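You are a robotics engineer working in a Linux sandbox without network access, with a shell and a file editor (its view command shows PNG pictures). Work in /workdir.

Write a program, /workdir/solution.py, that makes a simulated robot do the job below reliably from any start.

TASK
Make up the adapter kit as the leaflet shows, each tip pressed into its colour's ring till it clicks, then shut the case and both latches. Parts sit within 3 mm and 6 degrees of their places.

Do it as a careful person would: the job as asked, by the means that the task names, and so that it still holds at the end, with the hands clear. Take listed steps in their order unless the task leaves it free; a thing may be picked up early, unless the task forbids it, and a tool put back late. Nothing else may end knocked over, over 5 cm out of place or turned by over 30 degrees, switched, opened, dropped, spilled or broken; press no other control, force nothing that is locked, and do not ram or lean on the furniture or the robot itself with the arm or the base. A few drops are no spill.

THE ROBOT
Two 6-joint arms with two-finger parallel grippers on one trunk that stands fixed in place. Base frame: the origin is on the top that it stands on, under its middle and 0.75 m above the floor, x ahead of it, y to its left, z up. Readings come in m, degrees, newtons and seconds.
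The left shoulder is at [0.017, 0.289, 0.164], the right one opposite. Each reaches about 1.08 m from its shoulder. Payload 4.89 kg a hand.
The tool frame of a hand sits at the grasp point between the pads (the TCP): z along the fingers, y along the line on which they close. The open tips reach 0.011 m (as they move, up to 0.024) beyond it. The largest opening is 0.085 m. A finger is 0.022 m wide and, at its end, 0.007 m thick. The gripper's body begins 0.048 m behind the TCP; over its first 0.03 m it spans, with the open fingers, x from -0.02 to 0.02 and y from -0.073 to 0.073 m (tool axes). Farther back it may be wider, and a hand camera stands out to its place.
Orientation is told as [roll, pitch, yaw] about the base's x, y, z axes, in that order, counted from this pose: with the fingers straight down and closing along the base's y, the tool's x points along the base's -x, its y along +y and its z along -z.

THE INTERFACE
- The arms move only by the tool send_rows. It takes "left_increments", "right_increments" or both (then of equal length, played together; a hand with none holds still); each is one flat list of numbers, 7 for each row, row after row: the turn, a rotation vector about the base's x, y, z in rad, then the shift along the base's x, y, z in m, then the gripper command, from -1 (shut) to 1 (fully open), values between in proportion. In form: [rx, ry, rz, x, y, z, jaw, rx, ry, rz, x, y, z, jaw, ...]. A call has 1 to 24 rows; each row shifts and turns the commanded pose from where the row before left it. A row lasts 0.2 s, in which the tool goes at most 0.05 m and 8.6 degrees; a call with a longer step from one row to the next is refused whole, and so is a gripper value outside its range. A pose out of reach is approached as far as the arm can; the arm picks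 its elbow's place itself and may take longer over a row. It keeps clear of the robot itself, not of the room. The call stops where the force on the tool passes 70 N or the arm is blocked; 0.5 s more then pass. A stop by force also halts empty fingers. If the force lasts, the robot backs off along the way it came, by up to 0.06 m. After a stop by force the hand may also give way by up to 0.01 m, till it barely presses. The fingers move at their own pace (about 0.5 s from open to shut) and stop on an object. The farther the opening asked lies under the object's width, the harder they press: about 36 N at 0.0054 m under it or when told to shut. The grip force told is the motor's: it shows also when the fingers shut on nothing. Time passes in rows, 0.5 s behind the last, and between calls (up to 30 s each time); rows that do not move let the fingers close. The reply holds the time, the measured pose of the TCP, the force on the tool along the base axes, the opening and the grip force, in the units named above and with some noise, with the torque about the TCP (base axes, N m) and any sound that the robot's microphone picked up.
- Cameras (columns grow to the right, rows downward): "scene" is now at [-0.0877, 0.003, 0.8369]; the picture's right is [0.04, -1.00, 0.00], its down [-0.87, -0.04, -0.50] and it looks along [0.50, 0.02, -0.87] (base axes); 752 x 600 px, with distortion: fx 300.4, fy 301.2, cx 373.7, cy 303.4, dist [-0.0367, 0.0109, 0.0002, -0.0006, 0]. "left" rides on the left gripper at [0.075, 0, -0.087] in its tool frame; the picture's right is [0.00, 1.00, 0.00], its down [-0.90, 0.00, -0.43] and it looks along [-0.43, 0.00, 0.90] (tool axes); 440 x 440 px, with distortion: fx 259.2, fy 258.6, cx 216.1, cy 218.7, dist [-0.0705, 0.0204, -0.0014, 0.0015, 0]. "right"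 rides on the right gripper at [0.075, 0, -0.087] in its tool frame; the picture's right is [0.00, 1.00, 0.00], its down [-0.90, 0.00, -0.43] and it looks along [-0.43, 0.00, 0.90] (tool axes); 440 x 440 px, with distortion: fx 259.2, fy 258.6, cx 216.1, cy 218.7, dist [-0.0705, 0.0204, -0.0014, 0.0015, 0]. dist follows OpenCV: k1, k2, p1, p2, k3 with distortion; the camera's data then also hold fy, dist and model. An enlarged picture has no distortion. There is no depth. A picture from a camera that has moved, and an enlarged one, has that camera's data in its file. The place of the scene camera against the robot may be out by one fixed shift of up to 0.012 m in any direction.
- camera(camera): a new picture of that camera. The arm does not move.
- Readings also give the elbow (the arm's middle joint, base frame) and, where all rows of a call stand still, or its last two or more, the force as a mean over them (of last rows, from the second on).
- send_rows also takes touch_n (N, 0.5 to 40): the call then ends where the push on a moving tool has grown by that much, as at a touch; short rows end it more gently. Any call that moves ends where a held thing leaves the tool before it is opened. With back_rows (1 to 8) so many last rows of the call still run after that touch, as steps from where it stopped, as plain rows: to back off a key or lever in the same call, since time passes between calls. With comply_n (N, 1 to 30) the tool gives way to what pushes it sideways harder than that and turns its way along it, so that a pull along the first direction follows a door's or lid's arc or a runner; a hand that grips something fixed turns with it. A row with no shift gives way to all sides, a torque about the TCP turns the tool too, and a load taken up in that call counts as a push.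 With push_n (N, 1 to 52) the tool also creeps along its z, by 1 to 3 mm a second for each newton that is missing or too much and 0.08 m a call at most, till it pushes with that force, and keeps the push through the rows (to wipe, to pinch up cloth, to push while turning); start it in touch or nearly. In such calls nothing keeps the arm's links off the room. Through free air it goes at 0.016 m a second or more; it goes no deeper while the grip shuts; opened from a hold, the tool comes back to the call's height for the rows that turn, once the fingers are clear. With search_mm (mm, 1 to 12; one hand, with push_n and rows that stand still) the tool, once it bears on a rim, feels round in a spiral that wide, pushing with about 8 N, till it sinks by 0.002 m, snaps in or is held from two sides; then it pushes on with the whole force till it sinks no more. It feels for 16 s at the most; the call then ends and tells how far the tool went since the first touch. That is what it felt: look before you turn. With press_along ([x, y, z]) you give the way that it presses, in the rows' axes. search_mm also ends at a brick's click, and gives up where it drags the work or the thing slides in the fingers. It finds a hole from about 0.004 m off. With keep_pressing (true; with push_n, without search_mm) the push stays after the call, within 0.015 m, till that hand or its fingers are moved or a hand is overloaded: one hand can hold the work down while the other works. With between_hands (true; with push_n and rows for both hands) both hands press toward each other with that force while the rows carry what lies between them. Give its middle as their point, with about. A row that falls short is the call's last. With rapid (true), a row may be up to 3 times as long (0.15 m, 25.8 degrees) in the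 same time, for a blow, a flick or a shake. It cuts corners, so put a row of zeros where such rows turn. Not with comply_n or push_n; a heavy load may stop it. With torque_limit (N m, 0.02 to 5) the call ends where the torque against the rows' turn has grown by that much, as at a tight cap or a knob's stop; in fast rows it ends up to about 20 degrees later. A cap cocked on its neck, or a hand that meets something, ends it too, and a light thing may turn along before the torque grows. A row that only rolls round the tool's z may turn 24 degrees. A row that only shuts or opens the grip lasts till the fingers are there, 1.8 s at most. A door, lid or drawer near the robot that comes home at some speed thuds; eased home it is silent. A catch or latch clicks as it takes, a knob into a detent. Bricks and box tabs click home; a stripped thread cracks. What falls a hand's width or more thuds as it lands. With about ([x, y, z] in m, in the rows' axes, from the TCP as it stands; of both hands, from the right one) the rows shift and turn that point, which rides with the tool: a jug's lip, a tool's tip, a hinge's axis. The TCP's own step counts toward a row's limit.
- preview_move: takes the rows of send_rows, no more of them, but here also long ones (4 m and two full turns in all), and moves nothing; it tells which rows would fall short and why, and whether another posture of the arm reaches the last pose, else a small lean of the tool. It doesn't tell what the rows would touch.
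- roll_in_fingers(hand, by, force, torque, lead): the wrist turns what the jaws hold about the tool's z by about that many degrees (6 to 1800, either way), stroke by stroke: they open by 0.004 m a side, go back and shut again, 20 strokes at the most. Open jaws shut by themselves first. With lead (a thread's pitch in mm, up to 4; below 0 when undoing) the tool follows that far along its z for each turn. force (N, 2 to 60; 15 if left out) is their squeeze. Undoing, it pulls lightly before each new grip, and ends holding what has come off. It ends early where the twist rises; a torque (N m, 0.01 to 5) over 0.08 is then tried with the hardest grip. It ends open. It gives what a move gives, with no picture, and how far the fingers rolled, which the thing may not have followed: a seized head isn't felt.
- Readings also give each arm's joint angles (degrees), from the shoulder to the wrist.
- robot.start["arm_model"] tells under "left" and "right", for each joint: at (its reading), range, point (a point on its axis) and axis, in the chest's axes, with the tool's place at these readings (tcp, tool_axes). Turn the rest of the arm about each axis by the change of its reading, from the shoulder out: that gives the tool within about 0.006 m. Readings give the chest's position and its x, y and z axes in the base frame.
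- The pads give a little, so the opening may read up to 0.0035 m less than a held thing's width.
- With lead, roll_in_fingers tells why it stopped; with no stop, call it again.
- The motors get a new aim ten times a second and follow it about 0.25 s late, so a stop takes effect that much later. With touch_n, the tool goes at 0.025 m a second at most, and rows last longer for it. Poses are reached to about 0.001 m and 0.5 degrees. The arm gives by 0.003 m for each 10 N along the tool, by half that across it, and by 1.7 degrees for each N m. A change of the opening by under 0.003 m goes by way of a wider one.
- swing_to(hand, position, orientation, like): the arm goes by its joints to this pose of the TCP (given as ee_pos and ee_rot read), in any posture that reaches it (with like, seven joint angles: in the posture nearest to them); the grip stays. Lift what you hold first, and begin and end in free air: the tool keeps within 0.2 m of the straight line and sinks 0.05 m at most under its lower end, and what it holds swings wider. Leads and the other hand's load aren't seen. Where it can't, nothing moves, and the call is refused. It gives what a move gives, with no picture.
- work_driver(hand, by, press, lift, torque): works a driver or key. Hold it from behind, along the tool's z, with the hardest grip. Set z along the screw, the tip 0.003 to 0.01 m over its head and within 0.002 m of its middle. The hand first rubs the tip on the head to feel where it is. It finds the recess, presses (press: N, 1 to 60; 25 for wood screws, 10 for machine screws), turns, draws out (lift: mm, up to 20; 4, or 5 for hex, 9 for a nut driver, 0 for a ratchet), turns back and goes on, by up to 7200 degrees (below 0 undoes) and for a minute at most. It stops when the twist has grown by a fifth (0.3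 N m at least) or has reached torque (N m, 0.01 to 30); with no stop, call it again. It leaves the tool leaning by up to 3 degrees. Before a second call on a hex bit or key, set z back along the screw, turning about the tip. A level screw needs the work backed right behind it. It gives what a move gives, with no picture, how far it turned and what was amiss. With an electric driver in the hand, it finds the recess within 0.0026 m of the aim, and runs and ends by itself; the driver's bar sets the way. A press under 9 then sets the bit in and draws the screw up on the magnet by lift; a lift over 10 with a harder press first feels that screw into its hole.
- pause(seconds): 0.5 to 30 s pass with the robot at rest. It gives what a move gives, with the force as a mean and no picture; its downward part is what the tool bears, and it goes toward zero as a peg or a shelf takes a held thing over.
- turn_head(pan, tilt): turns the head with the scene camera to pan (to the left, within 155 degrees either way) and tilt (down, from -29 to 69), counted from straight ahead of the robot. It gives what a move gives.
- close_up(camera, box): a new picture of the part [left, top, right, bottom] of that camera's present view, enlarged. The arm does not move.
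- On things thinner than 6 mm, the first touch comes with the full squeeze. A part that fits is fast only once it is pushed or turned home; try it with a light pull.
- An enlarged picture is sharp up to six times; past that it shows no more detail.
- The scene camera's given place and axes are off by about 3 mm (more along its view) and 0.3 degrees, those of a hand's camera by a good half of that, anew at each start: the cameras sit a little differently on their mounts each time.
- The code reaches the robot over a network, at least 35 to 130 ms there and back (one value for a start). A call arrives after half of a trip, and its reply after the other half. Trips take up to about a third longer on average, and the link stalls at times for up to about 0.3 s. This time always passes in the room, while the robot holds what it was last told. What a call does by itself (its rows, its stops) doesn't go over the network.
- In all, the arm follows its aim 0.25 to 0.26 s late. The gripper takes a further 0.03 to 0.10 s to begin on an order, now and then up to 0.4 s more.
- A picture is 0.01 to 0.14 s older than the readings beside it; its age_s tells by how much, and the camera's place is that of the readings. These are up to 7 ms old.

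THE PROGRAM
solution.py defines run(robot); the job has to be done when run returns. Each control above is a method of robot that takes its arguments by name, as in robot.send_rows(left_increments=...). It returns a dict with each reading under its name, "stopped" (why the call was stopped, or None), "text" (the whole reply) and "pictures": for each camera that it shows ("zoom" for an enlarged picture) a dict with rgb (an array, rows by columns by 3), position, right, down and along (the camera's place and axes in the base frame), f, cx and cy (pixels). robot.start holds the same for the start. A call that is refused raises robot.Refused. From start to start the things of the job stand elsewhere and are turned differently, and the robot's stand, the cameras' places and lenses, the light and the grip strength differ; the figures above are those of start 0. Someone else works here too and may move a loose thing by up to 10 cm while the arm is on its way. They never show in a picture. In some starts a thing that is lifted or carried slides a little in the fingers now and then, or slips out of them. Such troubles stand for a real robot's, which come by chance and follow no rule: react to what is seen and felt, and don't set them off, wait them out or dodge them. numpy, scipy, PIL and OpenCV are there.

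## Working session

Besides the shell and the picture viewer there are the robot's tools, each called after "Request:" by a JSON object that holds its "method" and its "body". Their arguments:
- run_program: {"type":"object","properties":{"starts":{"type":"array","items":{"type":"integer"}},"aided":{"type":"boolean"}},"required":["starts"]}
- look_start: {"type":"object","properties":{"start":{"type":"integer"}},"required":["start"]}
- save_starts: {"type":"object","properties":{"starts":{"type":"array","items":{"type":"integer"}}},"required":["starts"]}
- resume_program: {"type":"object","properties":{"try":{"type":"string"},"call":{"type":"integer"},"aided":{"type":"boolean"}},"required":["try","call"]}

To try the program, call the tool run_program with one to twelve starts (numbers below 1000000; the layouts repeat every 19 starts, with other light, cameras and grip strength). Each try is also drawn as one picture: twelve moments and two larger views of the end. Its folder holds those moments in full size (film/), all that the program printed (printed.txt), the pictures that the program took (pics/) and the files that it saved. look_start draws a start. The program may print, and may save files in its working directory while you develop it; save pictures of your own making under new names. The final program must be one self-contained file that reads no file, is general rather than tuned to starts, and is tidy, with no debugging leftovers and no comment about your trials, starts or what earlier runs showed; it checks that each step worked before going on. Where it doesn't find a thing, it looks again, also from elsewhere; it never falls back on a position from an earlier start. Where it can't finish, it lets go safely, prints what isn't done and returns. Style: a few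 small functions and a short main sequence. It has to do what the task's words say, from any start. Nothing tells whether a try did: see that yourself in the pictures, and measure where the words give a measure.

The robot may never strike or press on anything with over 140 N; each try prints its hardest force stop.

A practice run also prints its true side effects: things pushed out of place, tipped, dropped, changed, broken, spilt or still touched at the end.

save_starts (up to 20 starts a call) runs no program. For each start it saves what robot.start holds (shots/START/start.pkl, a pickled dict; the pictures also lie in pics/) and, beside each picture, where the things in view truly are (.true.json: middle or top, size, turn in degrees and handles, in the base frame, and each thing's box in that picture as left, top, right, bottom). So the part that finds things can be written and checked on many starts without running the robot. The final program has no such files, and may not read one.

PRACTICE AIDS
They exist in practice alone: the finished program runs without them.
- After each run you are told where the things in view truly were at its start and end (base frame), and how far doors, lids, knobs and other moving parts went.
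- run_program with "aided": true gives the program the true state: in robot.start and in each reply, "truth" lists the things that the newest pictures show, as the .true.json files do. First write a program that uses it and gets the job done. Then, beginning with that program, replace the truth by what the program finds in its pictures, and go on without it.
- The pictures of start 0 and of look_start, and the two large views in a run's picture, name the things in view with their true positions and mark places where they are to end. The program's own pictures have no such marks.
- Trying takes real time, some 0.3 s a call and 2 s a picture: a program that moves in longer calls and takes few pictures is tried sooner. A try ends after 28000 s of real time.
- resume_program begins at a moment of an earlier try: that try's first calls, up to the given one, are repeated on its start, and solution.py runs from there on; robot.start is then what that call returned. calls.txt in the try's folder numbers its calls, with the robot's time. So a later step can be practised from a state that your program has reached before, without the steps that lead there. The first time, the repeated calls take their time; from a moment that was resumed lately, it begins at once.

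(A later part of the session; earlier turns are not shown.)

```bash
cd /workdir; ls runs | tail -20; ls runs/040_start214 runs/040_start214/film runs/040_start214/pics; cat runs/040_start214/printed.txt; wc -l runs/040_start214/calls.txt
```

```text
039_start112
039_start113
039_start114
039_start117
039_start123
039_start142
039_start161
040_start207
040_start208
040_start209
040_start210
040_start211
040_start212
040_start213
040_start214
040_start215
040_start216
040_start217
040_start218
off
runs/040_start214:
calls.txt
film
film.png
pics
printed.txt
solution.py

runs/040_start214/film:
00_0s.png
01_38s.png
02_117s.png
03_176s.png
04_256s.png
05_369s.png
06_580s.png
07_824s.png
08_1046s.png
09_1250s.png
10_1613s.png
11_1898s.png

runs/040_start214/pics:
000_left.json
000_left.png
000_right.json
000_right.png
000_scene.json
000_scene.png
001_left.json
001_left.png
002_right.json
002_right.png
003_scene.json
003_scene.png
007_zoom.json
007_zoom.png
008_zoom.json
008_zoom.png
009_zoom.json
009_zoom.png
010_zoom.json
010_zoom.png
011_zoom.json
011_zoom.png
012_zoom.json
012_zoom.png
015_zoom.json
015_zoom.png
017_zoom.json
017_zoom.png
019_zoom.json
019_zoom.png
023_zoom.json
023_zoom.png
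026_zoom.json
026_zoom.png
028_zoom.json
028_zoom.png
031_zoom.json
031_zoom.png
034_zoom.json
034_zoom.png
036_zoom.json
036_zoom.png
039_zoom.json
039_zoom.png
041_zoom.json
041_zoom.png
044_zoom.json
044_zoom.png
047_zoom.json
047_zoom.png
050_zoom.json
050_zoom.png
052_zoom.json
052_zoom.png
055_zoom.json
055_zoom.png
058_zoom.json
058_zoom.png
060_zoom.json
060_zoom.png
063_zoom.json
063_zoom.png
065_zoom.json
065_zoom.png
069_zoom.json
069_zoom.png
072_zoom.json
072_zoom.png
076_zoom.json
076_zoom.png
078_zoom.json
078_zoom.png
081_zoom.json
081_zoom.png
083_zoom.json
083_zoom.png
085_zoom.json
085_zoom.png
088_zoom.json
088_zoom.png
090_zoom.json
090_zoom.png
092_zoom.json
092_zoom.png
095_zoom.json
095_zoom.png
097_zoom.json
097_zoom.png
099_zoom.json
099_zoom.png
102_zoom.json
102_zoom.png
104_zoom.json
104_zoom.png
106_zoom.json
106_zoom.png
109_zoom.json
109_zoom.png
111_zoom.json
111_zoom.png
113_zoom.json
113_zoom.png
116_zoom.json
116_zoom.png
119_zoom.json
119_zoom.png
124_zoom.json
124_zoom.png
129_zoom.json
129_zoom.png
131_zoom.json
131_zoom.png
134_zoom.json
134_zoom.png
140_zoom.json
140_zoom.png
146_zoom.json
146_zoom.png
149_zoom.json
149_zoom.png
162_zoom.json
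162_zoom.png
164_zoom.json
164_zoom.png
166_zoom.json
166_zoom.png
173_zoom.json
173_zoom.png
178_zoom.json
178_zoom.png
180_zoom.json
180_zoom.png
187_zoom.json
187_zoom.png
192_zoom.json
192_zoom.png
194_zoom.json
194_zoom.png
202_zoom.json
202_zoom.png
208_zoom.json
208_zoom.png
211_zoom.json
211_zoom.png
217_zoom.json
217_zoom.png
223_zoom.json
223_zoom.png
225_zoom.json
225_zoom.png
231_zoom.json
231_zoom.png
238_zoom.json
238_zoom.png
241_zoom.json
241_zoom.png
247_zoom.json
247_zoom.png
249_zoom.json
249_zoom.png
252_zoom.json
252_zoom.png
254_zoom.json
254_zoom.png
259_zoom.json
259_zoom.png
261_zoom.json
261_zoom.png
267_zoom.json
267_zoom.png
273_zoom.json
273_zoom.png
274_zoom.json
274_zoom.png
275_zoom.json
275_zoom.png
276_zoom.json
276_zoom.png
277_zoom.json
277_zoom.png
278_zoom.json
278_zoom.png
280_zoom.json
280_zoom.png
282_zoom.json
282_zoom.png
284_zoom.json
284_zoom.png
286_zoom.json
286_zoom.png
290_zoom.json
290_zoom.png
296_zoom.json
296_zoom.png
298_zoom.json
298_zoom.png
300_zoom.json
300_zoom.png
307_zoom.json
307_zoom.png
309_zoom.json
309_zoom.png
313_zoom.json
313_zoom.png
319_zoom.json
319_zoom.png
324_zoom.json
324_zoom.png
326_zoom.json
326_zoom.png
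333_zoom.json
333_zoom.png
338_zoom.json
338_zoom.png
341_zoom.json
341_zoom.png
348_zoom.json
348_zoom.png
353_zoom.json
353_zoom.png
356_zoom.json
356_zoom.png
362_zoom.json
362_zoom.png
364_zoom.json
364_zoom.png
367_zoom.json
367_zoom.png
369_zoom.json
369_zoom.png
370_zoom.json
370_zoom.png
371_zoom.json
371_zoom.png
372_zoom.json
372_zoom.png
373_zoom.json
373_zoom.png
374_zoom.json
374_zoom.png
376_zoom.json
376_zoom.png
378_zoom.json
378_zoom.png
380_zoom.json
380_zoom.png
381_zoom.json
381_zoom.png
382_zoom.json
382_zoom.png
383_zoom.json
383_zoom.png
384_zoom.json
384_zoom.png
385_zoom.json
385_zoom.png
392_zoom.json
392_zoom.png
395_zoom.json
395_zoom.png
399_zoom.json
399_zoom.png
410_zoom.json
410_zoom.png
412_zoom.json
412_zoom.png
415_zoom.json
415_zoom.png
426_zoom.json
426_zoom.png
428_zoom.json
428_zoom.png
432_zoom.json
432_zoom.png
443_zoom.json
443_zoom.png
445_zoom.json
445_zoom.png
449_zoom.json
449_zoom.png
460_zoom.json
460_zoom.png
462_zoom.json
462_zoom.png
466_zoom.json
466_zoom.png
477_zoom.json
477_zoom.png
479_zoom.json
479_zoom.png
482_zoom.json
482_zoom.png
493_zoom.json
493_zoom.png
495_zoom.json
495_zoom.png
497_zoom.json
497_zoom.png
509_zoom.json
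509_zoom.png
511_zoom.json
511_zoom.png
513_zoom.json
513_zoom.png
525_zoom.json
525_zoom.png
527_zoom.json
527_zoom.png
529_zoom.json
529_zoom.png
541_zoom.json
541_zoom.png
543_zoom.json
543_zoom.png
545_zoom.json
545_zoom.png
556_zoom.json
556_zoom.png
558_zoom.json
558_zoom.png
561_zoom.json
561_zoom.png
572_zoom.json
572_zoom.png
574_zoom.json
574_zoom.png
576_zoom.json
576_zoom.png
588_zoom.json
588_zoom.png
590_zoom.json
590_zoom.png
592_zoom.json
592_zoom.png
603_zoom.json
603_zoom.png
605_zoom.json
605_zoom.png
608_zoom.json
608_zoom.png
619_zoom.json
619_zoom.png
621_zoom.json
621_zoom.png
623_zoom.json
623_zoom.png
634_zoom.json
634_zoom.png
636_zoom.json
636_zoom.png
639_zoom.json
639_zoom.png
650_zoom.json
650_zoom.png
652_zoom.json
652_zoom.png
654_zoom.json
654_zoom.png
665_zoom.json
665_zoom.png
667_zoom.json
667_zoom.png
670_zoom.json
670_zoom.png
681_zoom.json
681_zoom.png
683_zoom.json
683_zoom.png
685_zoom.json
685_zoom.png
696_zoom.json
696_zoom.png
698_zoom.json
698_zoom.png
701_zoom.json
701_zoom.png
712_zoom.json
712_zoom.png
714_zoom.json
714_zoom.png
716_zoom.json
716_zoom.png
727_zoom.json
727_zoom.png
729_zoom.json
729_zoom.png
732_zoom.json
732_zoom.png
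743_zoom.json
743_zoom.png
745_zoom.json
745_zoom.png
747_zoom.json
747_zoom.png
758_zoom.json
758_zoom.png
760_zoom.json
760_zoom.png
the pink has slipped out of the fingers
the case has moved
the case is not to be seen
a step of the leaflet cannot be finished
Not done: yellow, white, black, green, teal, blue, purple, lid, first latch, second latch
703 runs/040_start214/calls.txt
```

View /workdir/runs/040_start214/film.png

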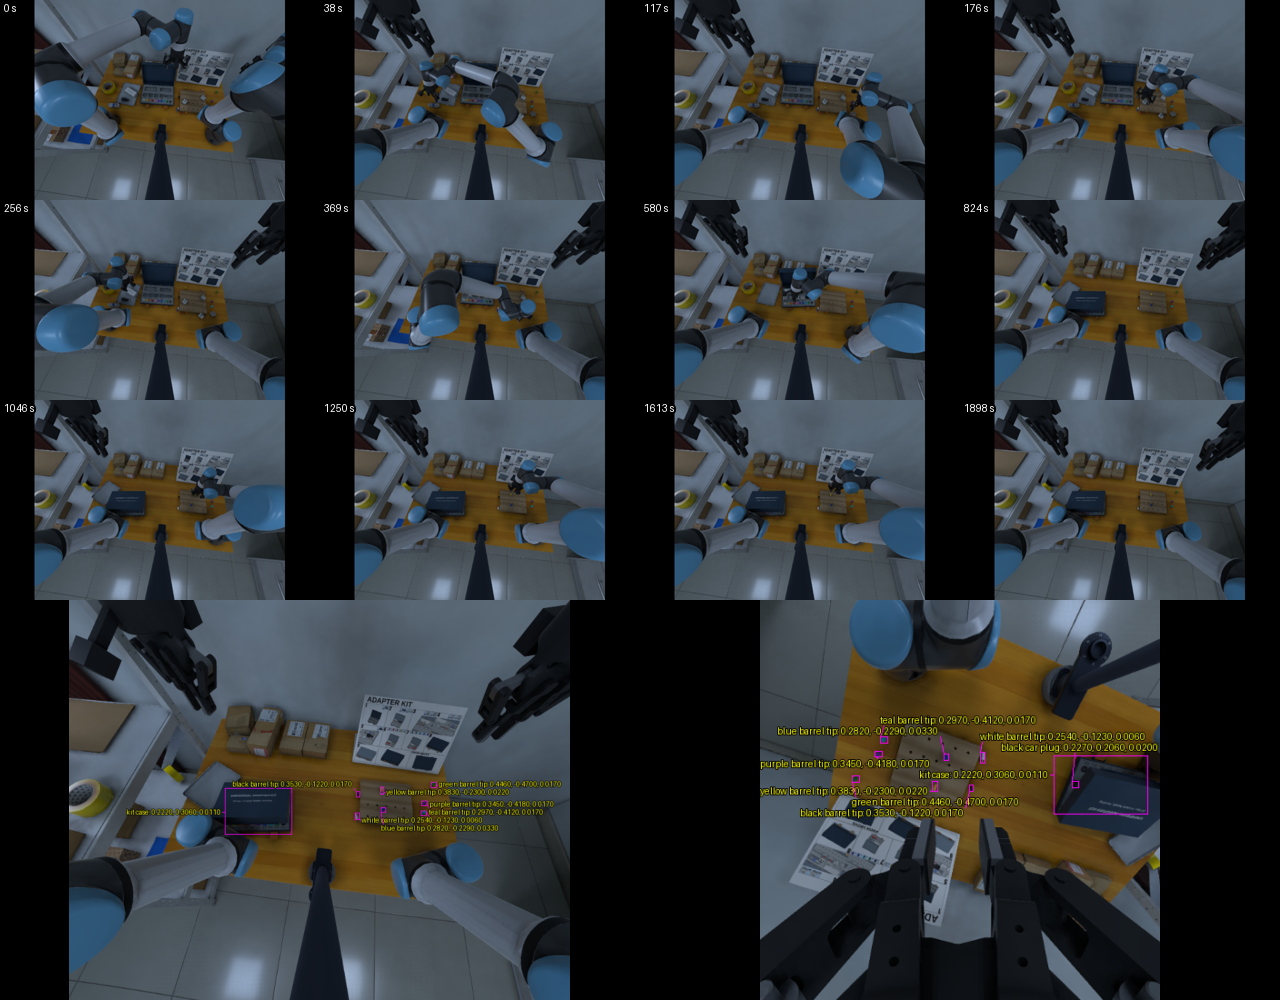

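```bash
cd /workdir; awk 'NR>=300 && NR<=390' runs/040_start214/calls.txt | cut -c1-260
```

```text
300 598.5 s send_rows
301 603.4 s send_rows
302 603.5 s close_up
303 604.3 s send_rows
304 607.1 s send_rows
305 608.1 s send_rows
306 609.5 s send_rows
307 612.6 s send_rows
308 612.7 s close_up
309 613.6 s send_rows
310 617.6 s send_rows
311 618.9 s send_rows
312 620.3 s send_rows
313 620.4 s close_up
314 628.6 s send_rows
315 632.6 s send_rows
316 632.7 s close_up
317 633.5 s send_rows
318 636.3 s send_rows
319 637.5 s send_rows
320 638.7 s send_rows
321 641.5 s send_rows
322 641.5 s close_up
323 642.8 s send_rows
324 642.9 s close_up
325 645.4 s send_rows
326 645.4 s close_up
327 650.1 s send_rows
328 650.1 s close_up
329 650.2 s close_up
330 650.3 s close_up
331 650.4 s close_up
332 650.5 s close_up
333 650.5 s close_up
334 657.3 s send_rows
335 657.4 s close_up
336 659.7 s send_rows
337 659.7 s close_up
338 663.0 s send_rows
339 663.1 s close_up
340 663.1 s close_up
341 663.2 s close_up
342 663.3 s close_up
343 663.4 s close_up
344 663.5 s close_up
345 671.2 s send_rows
346 672.0 s send_rows
347 675.1 s send_rows
348 676.1 s send_rows
349 677.5 s send_rows
350 678.6 s send_rows
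351 678.7 s close_up
352 682.0 s send_rows
353 682.1 s close_up
354 716.2 s send_rows
355 720.2 s send_rows
356 720.3 s close_up
357 721.1 s send_rows
358 723.9 s send_rows
359 724.9 s send_rows
360 726.2 s send_rows
361 727.6 s send_rows
362 728.4 s send_rows
363 731.7 s send_rows
364 732.7 s send_rows
365 734.0 s send_rows
366 735.1 s send_rows
367 735.1 s close_up
368 737.6 s send_rows
369 737.7 s close_up
370 770.4 s send_rows
371 770.5 s close_up
372 771.4 s send_rows
373 774.1 s send_rows
374 775.1 s send_rows
375 776.5 s send_rows
376 778.2 s send_rows
377 779.0 s send_rows
378 782.2 s send_rows
379 783.1 s send_rows
380 784.3 s send_rows
381 785.1 s send_rows
382 785.2 s close_up
383 789.1 s send_rows
384 789.2 s close_up
385 823.5 s send_rows
386 827.3 s send_rows
387 827.4 s close_up
388 828.3 s send_rows
389 831.8 s send_rows
390 832.8 s send_rows
```

```bash
cd /workdir/dev; wc -l src/*; cat src/40_motion.py
```

```text
  239 src/10_geometry.py
  138 src/20_kit.py
   82 src/30_vision.py
   85 src/32_fit.py
  278 src/34_find.py
  106 src/36_survey.py
  191 src/40_motion.py
  239 src/50_world.py
  230 src/60_plan.py
  320 src/70_steps.py
 1908 total


# ---------------------------------------------------------------- moving the arms

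class Arm:
    def __init__(self, robot, side, world):
        self.robot, self.side, self.world = robot, side, world
        self.read(robot.start)
        self.aim, self.jaw, self.held, self.heard, self.stopped = self.pose, self.opening, None, "", None
        self.camera = Camera(robot, side)
        self.camera.offset = self.camera.whole.eye - apply(self.pose, LENS)
        self.lens = inverse(self.pose) @ shift(*-self.camera.offset) @ self.camera.whole.pose

    def read(self, reply):
        self.pose = shift(*reply[self.side + "_ee_pos"])
        self.pose[:3, :3] = Rotation.from_euler("xyz", reply[self.side + "_ee_rot"], degrees=True).as_matrix()
        self.pose = self.pose @ DOWN
        self.opening, self.force = reply[self.side + "_opening"], np.array(reply[self.side + "_wrist_force"])
        joints = arm_joints(self.side, self.pose, slack=12)
        self.joints = self.joints if joints is None else joints

    def play(self, poses, **options):
        """Go through the poses, one row each; False if the arm did not get to the last."""
        for first in range(0, len(poses), 24):
            part = poses[first:first + 24]
            steps = [change(a, b) for a, b in zip([self.aim] + part, part)]
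            rows = [float(x) for v in steps for x in (*v[3:], *v[:3], np.clip(self.jaw / 0.0425 - 1, -1, 1))]
            reply = self.robot.send_rows(**{self.side + "_increments": rows}, **options)
            self.read(reply)
            self.stopped = reply["stopped"]
            self.heard += "".join(line for line in reply["text"].splitlines() if "heard" in line)
            if self.stopped or "out of reach" in reply["text"] or gap(self.pose, part[-1])[0] > 15 * MM:
                self.aim = self.pose
                if "left the tool" in str(self.stopped) and not options:  # no reason to stay half way
                    self.holds()
                    return self.play(poses[np.argmin([np.dot(gap(self.pose, T), (160, 1)) for T in poses]):])
                return False
            self.aim = changed(part[-1], 0.3 * np.any(steps) * change(part[-1], self.pose))  # most of a miss is chance
        return True

    def line(self, goal, step=0.04, **options):
        distance, angle = gap(self.aim, goal)
        count = int(max(distance / step, angle / 8)) + 1
        way = change(self.aim, goal)
        return self.play([changed(self.aim, way * (k + 1) / count) for k in range(count)], **options)

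    def lower(self, goal, force, slow=8, beyond=0):
        """Come down on the goal, slowly for the last mm, till something is touched. Returns the height left."""
        self.line(above(goal, 0.035))
        heights = np.r_[np.arange(30, slow, -5), np.linspace(slow, -beyond, int((slow + beyond) / 1.5) + 1)]
        self.play([above(goal, height * MM) for height in heights], touch_n=force)
        return self.pose[2, 3] - goal[2, 3]

    def rise(self):
        self.line(above(self.aim), step=0.02)

    def grip(self, opening):
        self.jaw = opening
        self.play([self.aim])

    def holds(self, share=0):
        """Whether the fingers hold a part, with at least this share of the width by which they took it."""
        if self.held and self.opening < 2 * MM:
            self.world.lost[self.held.name], self.held = self.pose, None
        return bool(self.held) and self.opening > share * self.held.width

    def load(self):
        """Spheres for the fingertips and for what they hold, in the tool's frame."""
        ends = beads([0, -self.jaw / 2, 0.01], [0, self.jaw / 2, 0.01], 0.018)
        if not self.held:
            return ends
        points = apply(self.held.pose, skin(SHAPES[self.held.name].bounds, 0.03))
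        return np.vstack([ends, np.c_[points, np.full(len(points), 0.004)]])

    def slack(self, joints, other, boxes, load=None):
        """How much more room than it needs the arm has in this posture; with a load, also its gripper."""
        T, upper, fore, wrist, gripper = arm_spheres(self.side, joints)
        hand = np.vstack([wrist, gripper])
        free = np.vstack([fore, wrist] if load is None else [fore, hand, carried(T, load)])
        every = np.vstack([upper, fore, hand])
        return min(min(spacing(hand, upper) - 0.036, spacing(every, other) - 0.038) + min(self.world.daring, 0.012),
                   spacing(every, TRUNK) - 0.012,
                   (self.world.room(free[:, :3], boxes) - free[:, 3]).min() - 0.015,
                   (distances(upper[-16:, :3], boxes) - upper[-16:, 3]).min() - 0.02)

    def other(self, parked=False):
        """Spheres for the other arm."""
        arm = next(a for a in self.world.arms if a is not self)
        return np.vstack(arm_spheres(arm.side, PARKED if parked else arm.joints)[1:])

    def between(self, a, b):
        """Postures from a to b that are one row apart."""
        poses = [arm_frames(self.side, q)[0] for q in np.linspace(a, b, 9)]
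        widest = max(max(d / 0.044, angle / 7.6) for d, angle in map(gap, poses, poses[1:]))
        return list(np.linspace(a, b, int(8 * widest) + 2)[1:])

    def route(self, goal):
        """A clear way to the goal posture: by way of raised postures if need be, or else of random ones."""
        around, ends = (self.other(), self.world.boxes(), self.load()), [self.joints, goal]
        stops = ends + [PARKED] + [np.r_[PARKED[:5], q[5]] for q in ends]
        stops += [arm_joints(self.side, shift(-near, 0, rise) @ arm_frames(self.side, q)[0] @ shift(z=-back))
                  for q in ends for near, rise, back in DETOURS]
        stops = [q for q in stops if q is not None]
        tight = [min(self.slack(q, *around) - 0.002, 0) for q in ends]

        @functools.lru_cache(None)
        def spare(i, j):
            least = min([tight[k] for k in (i, j) if k < 2], default=0)
            return min(self.slack(q, *around) for q in self.between(stops[i], stops[j])) - least

        for least, more in ((0, 0), (0, 40), (-0.012, 0), (-0.012, 80)):
            tries = CHANCE.choice(stops, more) + CHANCE.normal(size=(more, 6)) * 14
            tries = [arm_joints(self.side, arm_frames(self.side, q)[0]) for q in tries]
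            stops += [q for q in tries if q is not None and self.slack(q, *around) > 0.01]
            way = shortest(stops, lambda i, j: spare(i, j) >= least)
            if way:
                return [q for a, b in zip(way, way[1:]) for q in self.between(a, b)]
        raise Trouble("no clear way for the %s arm" % self.side)

    def travel(self, goal):
        """Go to a posture through free air, with the other arm out of the way."""
        for arm in self.world.arms:
            if arm is not self and goal is not PARKED:
                arm.park()
        care = {"touch_n": 8} if self.world.daring > 0.012 or self.world.bumped else {}
        if not self.play([arm_frames(self.side, q)[0] for q in self.route(goal)], **care):
            self.world.bumped |= bool(self.stopped)
            raise Trouble("the %s arm was stopped on its way" % self.side)

    def park(self):
        if effort(self.joints, PARKED) > 5:
            self.travel(PARKED)

    def shoot(self, points, past_load=False):
        covers = [(self.pose @ frame, half + MM) for frame, half in finger_boxes(self.opening)]
        if past_load and self.held:
            covers += SHAPES[self.held.name].boxes(self.pose @ self.held.pose)
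        return self.camera.shoot(self.pose @ self.lens, points, covers)

    def viewpoint(self, points, earlier=(), away=0.1):
        """The cost and posture of a good look at the points, from another side than the earlier views."""
        middle, other, boxes, options = points.mean(0), self.other(parked=True), self.world.boxes(), []
        tall = [b for b in boxes if b[0][2, 3] > 0.06]
        around = [b for b in boxes if distances(middle[None], [b])[0] > 0.005]
        for yaw, (pitch, roll), more in itertools.product(range(0, 360, 30), LEANS, (0, 0.06, 0.14)):
            T = shift(*middle) @ turn("z", yaw) @ turn("y", pitch) @ turn("x", roll) @ DOWN @ shift(z=-away - more)
            joints, eye = arm_joints(self.side, T), (T @ self.lens)[:3, 3]
            if joints is not None:
                apart = min([angle_between(eye - middle, view.eye - middle) for view in earlier], default=90)
                steep = angle_between(eye - middle, [0, 0, 1])
                cost = effort(self.joints, joints) + 12 * max(38 - apart, 0) + 1500 * more + 4 * max(steep - 30, 0)
                options.append((cost, joints, eye))
        choice = np.inf, None
        for cost, joints, eye in sorted(options, key=lambda o: o[0]):
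            if cost < choice[0] and not hidden(eye, middle[None], tall)[0]:
                slack = self.slack(joints, other, boxes, self.load())
                cost += 6000 * max(0.015 - slack, 0) + 300 * hidden(eye, middle[None] + [0, 0, 0.005], around)[0]
                cost += 1500 * hidden(eye, points, tall).mean()
                if slack > 0 and cost < choice[0]:
                    choice = cost, joints
        return choice


HOVER = 0.06
CHANCE = np.random.default_rng(0)
DETOURS = [(0, 0.05, 0), (0, 0.12, 0), (0, 0.25, 0), (0.07, 0.08, 0), (0, 0.03, 0.1)]
LEANS = [(0, 0), (20, 0), (-15, 0), (0, 22), (0, -22), (42, 0), (20, 35), (20, -35), (-32, 0), (60, 0)]


def above(tool, height=HOVER):
    """The pose from which the open fingers come down around a part."""
    up = np.array([0, 0, 1]) - tool[2, 1] * tool[:3, 1]
    return shift(*height * up / np.linalg.norm(up)) @ tool


def effort(a, b):
    return np.linalg.norm((a - b) * [1.5, 1.5, 1.2, 0.7, 0.7, 0.4])


def shortest(stops, clear):
    """The shortest chain of postures from the first stop to the second whose links are clear; None if none is."""
    queue, reached = [(0, 0, [0])], set()
    while queue:
        _, length, way = heapq.heappop(queue)
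        if way[-1] not in reached and (len(way) == 1 or clear(*way[-2:])):
            if way[-1] == 1:
                return [stops[k] for k in way]
            reached.add(way[-1])
            for k, stop in enumerate(stops):
                longer = length + effort(stops[way[-1]], stop) + 1
                heapq.heappush(queue, (longer + effort(stop, stops[1]), longer, way + [k]))
```

```bash
cd /workdir/dev; cat src/50_world.py; cat src/70_steps.py
```

```text
# ---------------------------------------------------------------- what is where

class World:
    """What is known of the table and of the things on it."""

    def __init__(self, robot):
        self.arms, self.camera = [Arm(robot, side, self) for side in SIDES], Camera(robot, "scene")
        self.parts, self.clicked, self.shut, self.stands = {}, set(), [], []
        self.lid, self.swung = WIDE_OPEN, False  # the lid's angle, and whether a hand has worked it
        self.case, self.home, self.scene, self.clutter, self.end = None, None, None, None, None
        self.first_sight, self.novel = None, 0.4  # the table as it was at first, and where it differs now
        self.lost, self.bumped = {}, False  # where parts were last seen; whether an arm has run into something
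        self.failures, self.daring = [], 0  # tool poses that did not work; how much of the safety margins to give up

    @property
    def packed(self):
        return [name for name, pose in self.parts.items()
                if alike(name, pose, self.case @ seat(name), 2.5, 5) and (name in self.clicked or name not in TIPS)]

    def boxes(self, without=None):
        """Everything on the table but the clutter and what the hands hold; also where unseen parts might be."""
        if self.case is None:
            return [box((100, 750), (-700, 700), (0, 215))]
        lower, lid = case_boxes(self.case, self.lid)
        parts = [b for name, pose in self.parts.items() if name != without for b in SHAPES[name].boxes(pose)]
        return lower + lid + stand_boxes(*self.stands) + parts

    def missing(self):
        return [name for name in ORDER if name not in self.parts and all(
            not arm.held or arm.held.name != name for arm in self.arms)]

    def from_clutter(self, points):
        """Clutter stands within its outline in the scene picture, and cannot reach out of that."""
        if self.clutter is None:
            return np.ones(len(points))
        foot, sight = self.clutter.at(points * [1, 1, 0]), self.clutter.at(points) * (0.8 - points[:, 2:])
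        return np.maximum.reduce([foot, sight, points[:, 2:] - np.array([0.08, 0.3])]).min(1) + self.daring

    def room(self, points, boxes):
        """How far each point is from the table, its ends, its clutter, these boxes and parts not yet found."""
        x, y, z = points.T
        return np.minimum.reduce([distances(points, boxes), self.from_clutter(points),
                                  z - 0.045 * bool(self.missing()), 0.72 - x, 0.72 - abs(y)])

    def look(self, points, earlier=(), arms=None, away=0.1):
        """A hand camera's view of the points, from another side than the earlier views."""
        (_, joints), arm = min(((arm.viewpoint(points, earlier, away), arm) for arm in arms or self.arms),
                               key=lambda option: option[0][0])
        if joints is None:
            raise Trouble("no place to look from")
        arm.travel(joints)
        return arm.shoot(points, past_load=True)

    def ring_points(self):
        return apply(self.case, prism(rectangle(275, 50), FOAM, FOAM) * MM)

    def look_over(self):
        """Take in the whole table with the scene camera."""
        for arm in self.arms:
            arm.park()
        view = overview(self.camera)
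        if self.scene:
            view.pose, view.white, self.novel = self.scene.pose, self.scene.white, novelty(view, self.first_sight)
            case, share = find_case(view) if self.lid else find_shut_case(view, self.case)
            if share > 0.3 and np.greater(gap(case, self.case), (3 * MM, 1)).any():
                self.move_case(case)
            if self.swung:
                self.measure_lid()
        else:
            self.case, share = find_case(view)
            if share < 0.3:
                raise Trouble("the case is not to be seen")
            view.white, self.first_sight = foam_colour(view, self.case), view.smoothed(2)
        self.scene, self.end = view, blank(view)
        self.map_table()

    def move_case(self, case):
        for name in self.packed:
            self.parts[name] = case @ inverse(self.case) @ self.parts[name]
        self.case = case

    def measure_case(self):
        """Find the case again, which may have been moved."""
        for _ in range(2):
            views = []
            for _ in range(2):
                views.append(self.look(self.ring_points(), views, away=0.13))
            start, _ = find_case(views[0], heading(self.case) + np.arange(-12, 13, 3))
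            case, shares = refine(RING_ROW, start, views, FLAT, covers=self.boxes())
            if min(shares) > 0.4:
                return self.move_case(case)
            self.look_over()
        raise Trouble("the case is not to be seen")

    def measure_lid(self):
        """See whether the lid stands as it is believed to, or else how far it is open."""
        sweep = np.vstack([apply(lid_pose(self.case, angle), 1.2 * LID.points) for angle in (0, 55, WIDE_OPEN)])
        view = self.camera.shoot(self.camera.whole.pose, sweep)
        view.pose, view.white = shift(*self.scene.eye - view.eye) @ view.pose, self.scene.white
        seen = find_lid(view, self.case)
        if abs(seen - self.lid) > (2.5 if self.lid else 20):  # near shut, the angle hardly shows from above
            self.lid = seen

    def map_table(self):
        self.stands = find_stands(self.scene, self.case, self.lid)
        self.clutter = find_clutter(self.scene, self.boxes())
        self.scene.forget()

    def calibrate(self):
        """Measure on the row of rings how the cameras truly sit."""
        rough, points = self.case, apply(self.case, prism(rectangle(280, 90), FOAM, FOAM) * MM)
        for arm in self.arms:
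            views = []
            for count in range(1, 8):
                views.append(self.look(points, views, [arm], 0.15))
                case, error, good = find_mounting(views, self.case) if count > 2 else (None, None, [])
                if len(good) > 2:
                    break
            else:
                raise Trouble("the %s camera does not find the rings" % arm.side)
            arm.camera.error, self.case = error, case
            arm.camera.white = np.mean([foam_colour(view, pose) for view, pose in good], axis=0)
        seen = self.scene.pose = shift(*change(rough, self.case)[:3]) @ self.scene.pose
        v, _ = fit(RING_ROW, [self.scene], lambda u: [seen @ inverse(seen @ twist(u)) @ self.case],
                   (0.008,) * 3 + (0.005,) * 3, (3, 2, 1.3, 1))
        self.scene.pose, self.home = seen @ twist(v), self.case
        self.map_table()

    def free(self, view, name, dismissed):
        """For each pixel, how ready one is to believe that it shows this part."""
        size = view.rgb.shape[1::-1]
        ground = view.at_height(np.dstack(np.meshgrid(*[np.linspace(0, n - 1, n // 5) for n in size])), 0)
        apart = self.clutter.sample(self.clutter.project(ground))[..., 0] + 0.045 * (name in ("brick", "lead"))
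        free = ramp(apart, 0, 0.005) * ramp(ground[..., 1], 0.56, 0.52) * ramp(ground[..., 1] - self.end, 0, 0.01)
        free = cv2.resize(np.float32(free), size)
        lower, lid = case_boxes(self.case, self.lid)
        busy = corners(lower) + [apply(self.stands[1], TRAY.points)] * (name in (*HEADS, "white"))
        free *= np.where(silhouette(view, busy, 3 * MM), self.novel if view is self.scene else 0.4, 1)
        parts = [apply(pose, piece) for other, pose in self.parts.items() for piece in SHAPES[other].pieces]
        ring = [apply(self.case, RING_ROW.pieces[list(TIPS).index(name)])] if name in TIPS else []
        robot = [ball(s[:3], s[3] + 0.012) for s in FEET]
        free[silhouette(view, corners(lid + view.covers) + parts + ring + robot + dismissed, 1.5 * MM)] = 0
        return free

    def inspect(self, name, near, wide=False):
        """Look closely at what may be this part or one like it, or else all around. Returns the fit, if it is one."""
        names = [head for head in HEADS if head == name or head not in self.packed] if name in HEADS else [name]
        views, typical = [], TYPICAL[kind(name)]
        for count in range(1, 6):
            try:
                views.append(self.look(around(name, near, 0.055 if wide else 0.013), views))
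            except Trouble as trouble:
                return print(trouble)
            if count > 1:
                found, lead = recognise(names, views, near, self.boxes(without=name), wide)
                if wide and found.score > 0.55 * typical:
                    return self.inspect(name, found.pose)
                if found.score > (0.88, 0.8, 0.72, 0.6)[count - 2] * typical and lead > 0.1 - 0.02 * count:
                    return found
                if found.score > 0.45 * typical and not wide:
                    near = found.pose
                elif count > 2 or found.score < 0.1 * typical:
                    return None

    def shows(self, view, name, spread, within):
        """Whether the view shows the part within so many mm of where it is believed to be."""
        covers = self.boxes(without=name)
        pose, _ = refine(SHAPES[name], self.parts[name], [view], spread, covers=covers)
        clear = rate(name, pose, [view], covers) > 0.45 * TYPICAL[kind(name)]
        return clear and alike(name, pose, self.parts[name], within, 5)

    def relocate(self, name):
        """Measure anew where a part is, or count it as missing."""
        found = self.inspect(name, self.parts[name])
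        self.lost[name] = self.parts.pop(name)
        if found:
            self.parts[found.name] = found.pose

    def sweep(self, points):
        """Views from the hand cameras that between them show these points, as far as they can be shown."""
        _, lid = case_boxes(self.case, self.lid)
        while len(points):
            apart = np.linalg.norm(points - points[0], axis=1)
            try:
                view = self.look(np.vstack([points[apart < 0.13], ball(points[0], 0.04)]), away=0.16)
                unseen = hidden(view.eye, points, lid) | ~view.inside(view.project(points), 20)
                points = points[(apart > 0.03) & unseen]
                yield view
            except Trouble:
                points = points[apart > 0.03]

    def searches(self):
        """Views to search in, each with the least score that is worth a closer look."""
        yield self.scene, 0.35
        grid = np.mgrid[0.13:0.52:0.02, -0.49:0.5:0.02, 0.02:0.03:1].reshape(3, -1).T
        lower, lid = case_boxes(self.case, self.lid)
        grid = grid[(self.from_clutter(grid) > 0) & (distances(grid, lower + lid) > 0.008)]
        grid = grid[(np.linalg.norm(grid[:, None] - FEET[:, :3], axis=2) > FEET[:, 3] + 0.01).all(1)]
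        for points, least in ((grid[hidden(self.scene.eye, grid, lid)], 0.42), (grid, 0.25)):
            yield from ((view, least) for view in self.sweep(points))
            yield self.scene, 0.14

    def survey(self, wanted):
        """Search for the parts whose places are not known, till the wanted ones are found."""
        rejected = collections.defaultdict(list)
        for view, least in self.searches() if set(wanted) - set(self.parts) else []:
            for name in self.missing():
                dismissed = rejected[name if name in TIPS else kind(name)]
                for _ in range(5 if name in HEADS else 2):
                    score, near = spot(view, name, self.free(view, name, dismissed))
                    if score < least:
                        break
                    found = self.inspect(name, near)
                    if not found or found.name in self.parts:
                        dismissed.append(ball(near[:3, 3], np.ptp(SHAPES[name].points[:, 1]) / 2 + 0.006))
                    if found:
                        self.parts[found.name] = found.pose
                    if name in self.parts:
                        break
            if set(wanted) <= set(self.parts):
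                break
        self.clutter = find_clutter(self.scene, self.boxes())
        self.scene.forget()

    def find_again(self, names):
        """Search for parts that have gone: where they were lost, all over the table, and in their own seats."""
        self.look_over()
        for name in set(self.missing()) & set(self.lost):
            found = self.inspect(name, shift(*self.lost[name][:2, 3], 0.025), wide=True)
            if found:
                self.parts[found.name] = found.pose
        self.survey(names)
        for name in set(names) - set(self.parts):
            self.parts[name] = self.case @ seat(name)
            self.relocate(name)
        if set(names) - set(self.parts):
            raise Trouble("not to be seen: " + ", ".join(name for name in names if name not in self.parts))


# ---------------------------------------------------------------- packing

SLIDING = (0.0007, 0.0007, 0.003, 0.035, 0.035, 0.015)  # how a part may be off in the fingers, or in its seat


def take(world, name, plan):
    """Pick a part up."""
    arm, part, width = plan.arm, plan.pick.part, plan.grip.width
    tool, arm.jaw = part @ plan.grip.tool, plan.pick.opening
    world.failures.append(tool)  # till the hand has got there
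    arm.travel(plan.pick.joints)
    world.failures.pop()
    if not world.shows(arm.shoot(around(name, part)), name, FLAT, 1.5):
        world.relocate(name)
        if name not in world.parts or not alike(name, world.parts[name], part, 1.5, 4):
            raise Trouble("the %s has moved" % name)
        arm.travel(plan.pick.joints)
    if arm.lower(tool, 3) < 2.5 * MM:
        arm.grip(0)
        body = min(width, 23 * MM) if name in TIPS else width  # a pad may pass by a tip's pin
        least, more = (0.3, 4 * MM) if plan.grip.askew else (0.88, 2 * MM)
        if least * body - 2 * MM < arm.opening < width + more:
            miss = change(np.eye(4), inverse(tool) @ arm.pose) * [1, 0, 1, 0, 1, 0]  # the pads set the rest right
            arm.held = Held(name, inverse(plan.grip.tool @ twist(miss)), arm.opening, plan.pick)
            del world.parts[name]
            world.clicked.discard(name)
            return arm.rise()
    world.failures.append(tool)
    arm.grip(plan.pick.opening)
    arm.rise()
    world.relocate(name)
    raise Trouble("the fingers did not get hold of the %s" % name)


def carry(arm, name, joints):
    """Take the held part to a posture."""
    if arm.holds():
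        arm.travel(joints)
    if not arm.holds():
        raise Trouble("the %s has slipped out of the fingers" % name)


def let_go(world, arm, opening):
    if arm.holds():
        world.parts[arm.held.name], arm.held = arm.pose @ arm.held.pose, None
    arm.grip(opening)
    arm.rise()


def set_down(world, arm, name, way):
    """Set the held part down outside the case."""
    carry(arm, name, way.joints)
    arm.lower(way.part @ inverse(arm.held.pose), 2.5, slow=10, beyond=3)
    let_go(world, arm, way.opening)
    if name not in world.parts:
        raise Trouble("the %s has slipped out of the fingers" % name)
    world.relocate(name)


def put_back(world):
    """Return whatever a hand still holds to where it was taken; it will be taken in another way next time."""
    for arm in world.arms:
        if arm.holds():
            world.failures.append(arm.held.source.part @ inverse(arm.held.pose))
            set_down(world, arm, arm.held.name, arm.held.source)


def in_hand(arm, name, view):
    """See how the held part sits in the fingers, where it may have slid."""
    if not arm.holds(0.85):
        raise Trouble("the %s has shifted in the fingers" % name)
    held = arm.pose @ arm.held.pose
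    poses = [held] + [refine(SHAPES[name], shift(z=slide * MM) @ held, [view], SLIDING, (2, 1.3, 0.8, 0.6))[0]
                      for slide in range(-9, 7, 3)]
    score, seen = max(((rate(name, pose, [view], []) / (1 + 60 * gap(pose, held)[0]), pose) for pose in poses),
                      key=lambda option: option[0])
    if score > 0.28 * TYPICAL[kind(name)] and not alike(name, seen, held, 2, 2.5):
        arm.held = arm.held._replace(pose=inverse(arm.pose) @ seen)


def line_up(world, arm, name, way):
    """Bring the held part over its seat, and see that the case is still where it was."""
    place = inverse(world.case) @ way.part
    carry(arm, name, way.joints)
    held = arm.pose @ arm.held.pose
    view = arm.shoot(np.vstack([world.ring_points(), around(name, held)]))
    case, (share,) = refine(RING_ROW, world.case, [view], FLAT, covers=world.boxes() + SHAPES[name].boxes(held))
    if share < 0.4 or gap(case @ place, way.part)[0] > 1.2 * MM:
        world.measure_case()
        if gap(world.case @ place, way.part)[0] > 8 * MM:
            raise Trouble("the case has moved")
        carry(arm, name, way.joints)
        view = arm.shoot(around(name, arm.pose @ arm.held.pose))
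    in_hand(arm, name, view)


def press_in(arm, name, goal):
    """Lower the held part into its pocket, or press it into its ring. True if it went home."""
    def home():
        return arm.holds() and ("snap" in arm.heard if name in TIPS else arm.pose[2, 3] < goal[2, 3] + 4 * MM)

    arm.heard = ""
    height = arm.lower(goal, 10 if name in TIPS else 6, slow=14, beyond=3)
    if arm.holds(0.85) and not home() and height < 16 * MM:  # it stands on the rim
        arm.play([arm.aim], push_n=10, search_mm=3, press_along=[0, 0, -1])
        arm.aim = arm.pose
    return home()


def seat_part(world, arm, name, way):
    """Put the held part in its place in the case."""
    place = inverse(world.case) @ way.part
    for _ in range(2):
        line_up(world, arm, name, way._replace(part=world.case @ place))
        goal = world.case @ place @ inverse(arm.held.pose)
        if press_in(arm, name, goal):
            let_go(world, arm, way.opening)
            world.parts[name] = world.case @ place
            world.clicked.add(name)
            return check(world, name, arm.shoot(around(name, world.parts[name])))
        arm.rise()
    world.failures.append(goal)
    raise Trouble("the %s does not go in" % name)


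def check(world, name, view):
    """Look closer at a part, unless the view shows it in its place."""
    if not world.shows(view, name, SLIDING, 2.5):
        world.measure_case()
        world.relocate(name)


def move_part(world, names):
    """Make the next move toward packing one of these parts."""
    def cost():
        return min(choose(world, name)[0].cost for name in names)

    name, plan, seats = next_move(world, names)
    if plan.cost > 20 and tip_lid(world, names, cost):
        return
    if plan.arm:
        take(world, name, plan)
        (seat_part if seats else set_down)(world, plan.arm, name, plan.put)
    elif not push_case(world, cost):
        raise Trouble("there is no way to get at: " + ", ".join(names))


def pack(world, names):
    """Pack the parts of one step of the leaflet. Gives up once the same trouble has come up six times."""
    troubles = collections.Counter()
    for _ in range(10 + 4 * len(names)):
        todo = [name for name in names if name not in world.packed]
        if not todo or 6 in troubles.values():
            break
        try:
            put_back(world)
            if all(name in world.parts for name in todo):
                move_part(world, todo)
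            else:
                world.find_again(todo)
        except Exception as trouble:
            print(trouble)
            troubles[str(trouble)] += 1
        world.daring = 0
    if not set(names) <= set(world.packed):
        raise Trouble("a step of the leaflet cannot be finished")


# ---------------------------------------------------------------- working the case

Stroke = collections.namedtuple("Stroke", "cost arm poses joints")
PUSHES = {0: (-164, 75), 90: (0, -52), 180: (164, 75), 270: (0, 191)}  # for each way, where the fingers start


def plan_stroke(world, paths, facing=90):
    """The best way to lead shut fingertips along one of these paths, given in mm in the frame of the case."""
    choice, boxes = Stroke(np.inf, None, None, None), world.boxes()
    for arm, (rank, path), flip in itertools.product(world.arms, enumerate(paths), (0, 180)):
        poses = [world.case @ shift(*np.multiply(point, MM)) @ shift(z=fingertip(0)) @ turn("z", facing + flip) @ DOWN
                 for point in path]
        joints = [arm_joints(arm.side, T) for T in [above(poses[0])] + poses]
        hand = np.vstack([apply(above(poses[0], height), gripper_skin(0)) for height in (0, 0.02, 0.04)])
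        if all(q is not None for q in joints) and np.ptp(joints, axis=0)[5] < 120 and distances(hand, boxes).min() > MM:
            slack = min(arm.slack(q, arm.other(parked=True), boxes) for q in joints)
            cost = (effort(joints[0], arm.joints) / 20 + rank + 1000 * max(0.03 - slack, 0)
                    + 100 * max(0.01 - world.from_clutter(hand).min(), 0))
            choice = min(choice, Stroke(cost, arm, poses, joints[0]), key=lambda stroke: stroke.cost)
    return choice


def begin(stroke):
    """Bring the shut fingers to the start of a stroke."""
    if not stroke.arm:
        raise Trouble("the case is out of reach")
    stroke.arm.jaw = 0
    stroke.arm.travel(stroke.joints)
    if stroke.arm.lower(stroke.poses[0], 3) > 3 * MM:
        stroke.arm.rise()
        raise Trouble("something is in the fingers' way")
    return stroke.arm, stroke.poses


def push_case(world, cost):
    """Push the case a little way off, if that makes the given cost a finite one. True if it was pushed."""
    case, options = world.case, [(np.inf, None, None)]
    others = [b for name, pose in world.parts.items() if name not in world.packed for b in SHAPES[name].boxes(pose)]
    others += stand_boxes(*world.stands) + PEDESTAL
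    for (angle, start), length in itertools.product(PUSHES.items(), (22, 42)):
        way = turn("z", angle)[:3, 0]
        stroke = plan_stroke(world, [[np.r_[start, 7] + k * way for k in range(0, length + 9, 2)]], angle)
        world.move_case(case @ shift(*length * MM * way))
        shell = skin(sum(case_boxes(world.case, world.lid), []), 0.01)
        room = np.r_[distances(shell, others), world.from_clutter(shell * [1, 1, 0.1])]
        if stroke.arm and room.min() > 0 and gap(world.case, world.home)[0] < 45 * MM:
            options.append((cost() + length / 4, world.case, stroke))
        world.move_case(case)
    _, pushed, stroke = min(options, key=lambda option: option[0])
    if stroke:
        arm, poses = begin(stroke)
        arm.play(poses + poses[-2:-6:-1], touch_n=15)
        arm.rise()
        world.move_case(pushed)
        world.look_over()
    return bool(stroke)


def swing_lid(world, goal):
    """Tip the lid forward from behind, and ease it down to this angle. True if it got there."""
    path = []
    for angle in [world.lid] + [angle for angle in range(100, 9, -6) if goal <= angle < world.lid]:
        c, s = np.cos(np.radians(angle)), np.sin(np.radians(angle))
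        out, up = (180, 75) if angle == world.lid else (180, 55) if angle > 45 else (170, 44 + 11 * s)
        path.append((166.5 - out * c + up * s, 22 + out * s + up * c))
    end = path[-1] if goal else (0, LID_TOP)
    arm, poses = begin(plan_stroke(world, [[(x, y, z) for y, z in path + [end]] for x in (0, -50, 50, -100, 100)]))
    there = arm.play(poses[1:-1]) and (goal > 0 or abs(arm.lower(poses[-1], 8, beyond=3)) < 2 * MM)
    world.lid, world.swung = goal if there else world.lid, True
    arm.rise()
    return there


def tip_lid(world, names, cost):
    """Tip the lid forward a little, if it overhangs one of these parts and is much in the way. True if tipped."""
    now, options = world.lid, [(20, None)]
    if distances(np.array([world.parts[name][:3, 3] for name in names]), case_boxes(world.case, now)[1]).min() < 0.1:
        for world.lid in [angle for angle in (88, 70) if angle < now]:
            options.append((cost() + (now - world.lid) / 8, world.lid))
    world.lid, (_, goal) = now, min(options, key=lambda option: option[0])
    if goal:
        swing_lid(world, goal)
        world.look_over()
    return bool(goal)


def shut_latch(world, x):
    """Swing a latch up with the fingertips, and push it home. True if it clicks."""
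    angles = np.radians(np.arange(80, 19, -5))
    arc = np.c_[np.full(13, x), -48.5 - 30.5 * np.sin(angles), 3.2 + 24.4 * (np.cos(angles) - 0.17)]
    path = np.vstack([arc[0] - [0, 4.5, 0], arc, arc[-1] + np.outer(range(1, 9), [0, 1.5, 0])])
    paths = [path + [aside, 0, 0] for aside in (0, -10, 10)]
    if not plan_stroke(world, paths).arm:
        push_case(world, lambda: plan_stroke(world, paths).cost)
    arm, poses = begin(plan_stroke(world, paths))
    arm.heard = ""
    for part in [poses[1:-8]] + [[pose] for pose in poses[-8:]]:
        if "click" not in arm.heard:
            arm.play(part)
    arm.line(shift(*-0.008 * world.case[:3, 1]) @ arm.aim)
    arm.rise()
    return "click" in arm.heard


def insist(world, what, step, *details):
    """Try a step up to three times, with a new look at the case after each failure."""
    for _ in range(3):
        try:
            if step(world, *details):
                return world.shut.append(what)
        except Trouble as trouble:
            print(trouble)
        world.look_over()
    raise Trouble("the %s does not shut" % what)


def withdraw(world):
    """Leave the hands empty and clear of the table."""
    for step in [lambda: put_back(world)] + [arm.park for arm in world.arms]:
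        try:
            step()
        except Exception as trouble:
            print(trouble)


def report(world):
    """Take a last look at the case, and tell what is not done."""
    if "lid" in world.shut:
        world.measure_lid()
        if world.lid:
            world.shut.remove("lid")
    todo = [job for job in (*ORDER, "lid", *LATCHES) if job not in world.packed + world.shut]
    print("Not done: " + ", ".join(todo) if todo else "The kit is packed, shut and latched.")


def run(robot):
    world = World(robot)
    try:
        world.look_over()
        world.calibrate()
        world.survey(ORDER)
        for names in (*LEAFLET, ORDER):  # the last round is for what had to be taken out again
            pack(world, names)
        insist(world, "lid", swing_lid, 0)
        for latch, x in LATCHES.items():
            insist(world, latch, shut_latch, x)
    except Exception as trouble:
        print(trouble)
    withdraw(world)
    report(world)
```

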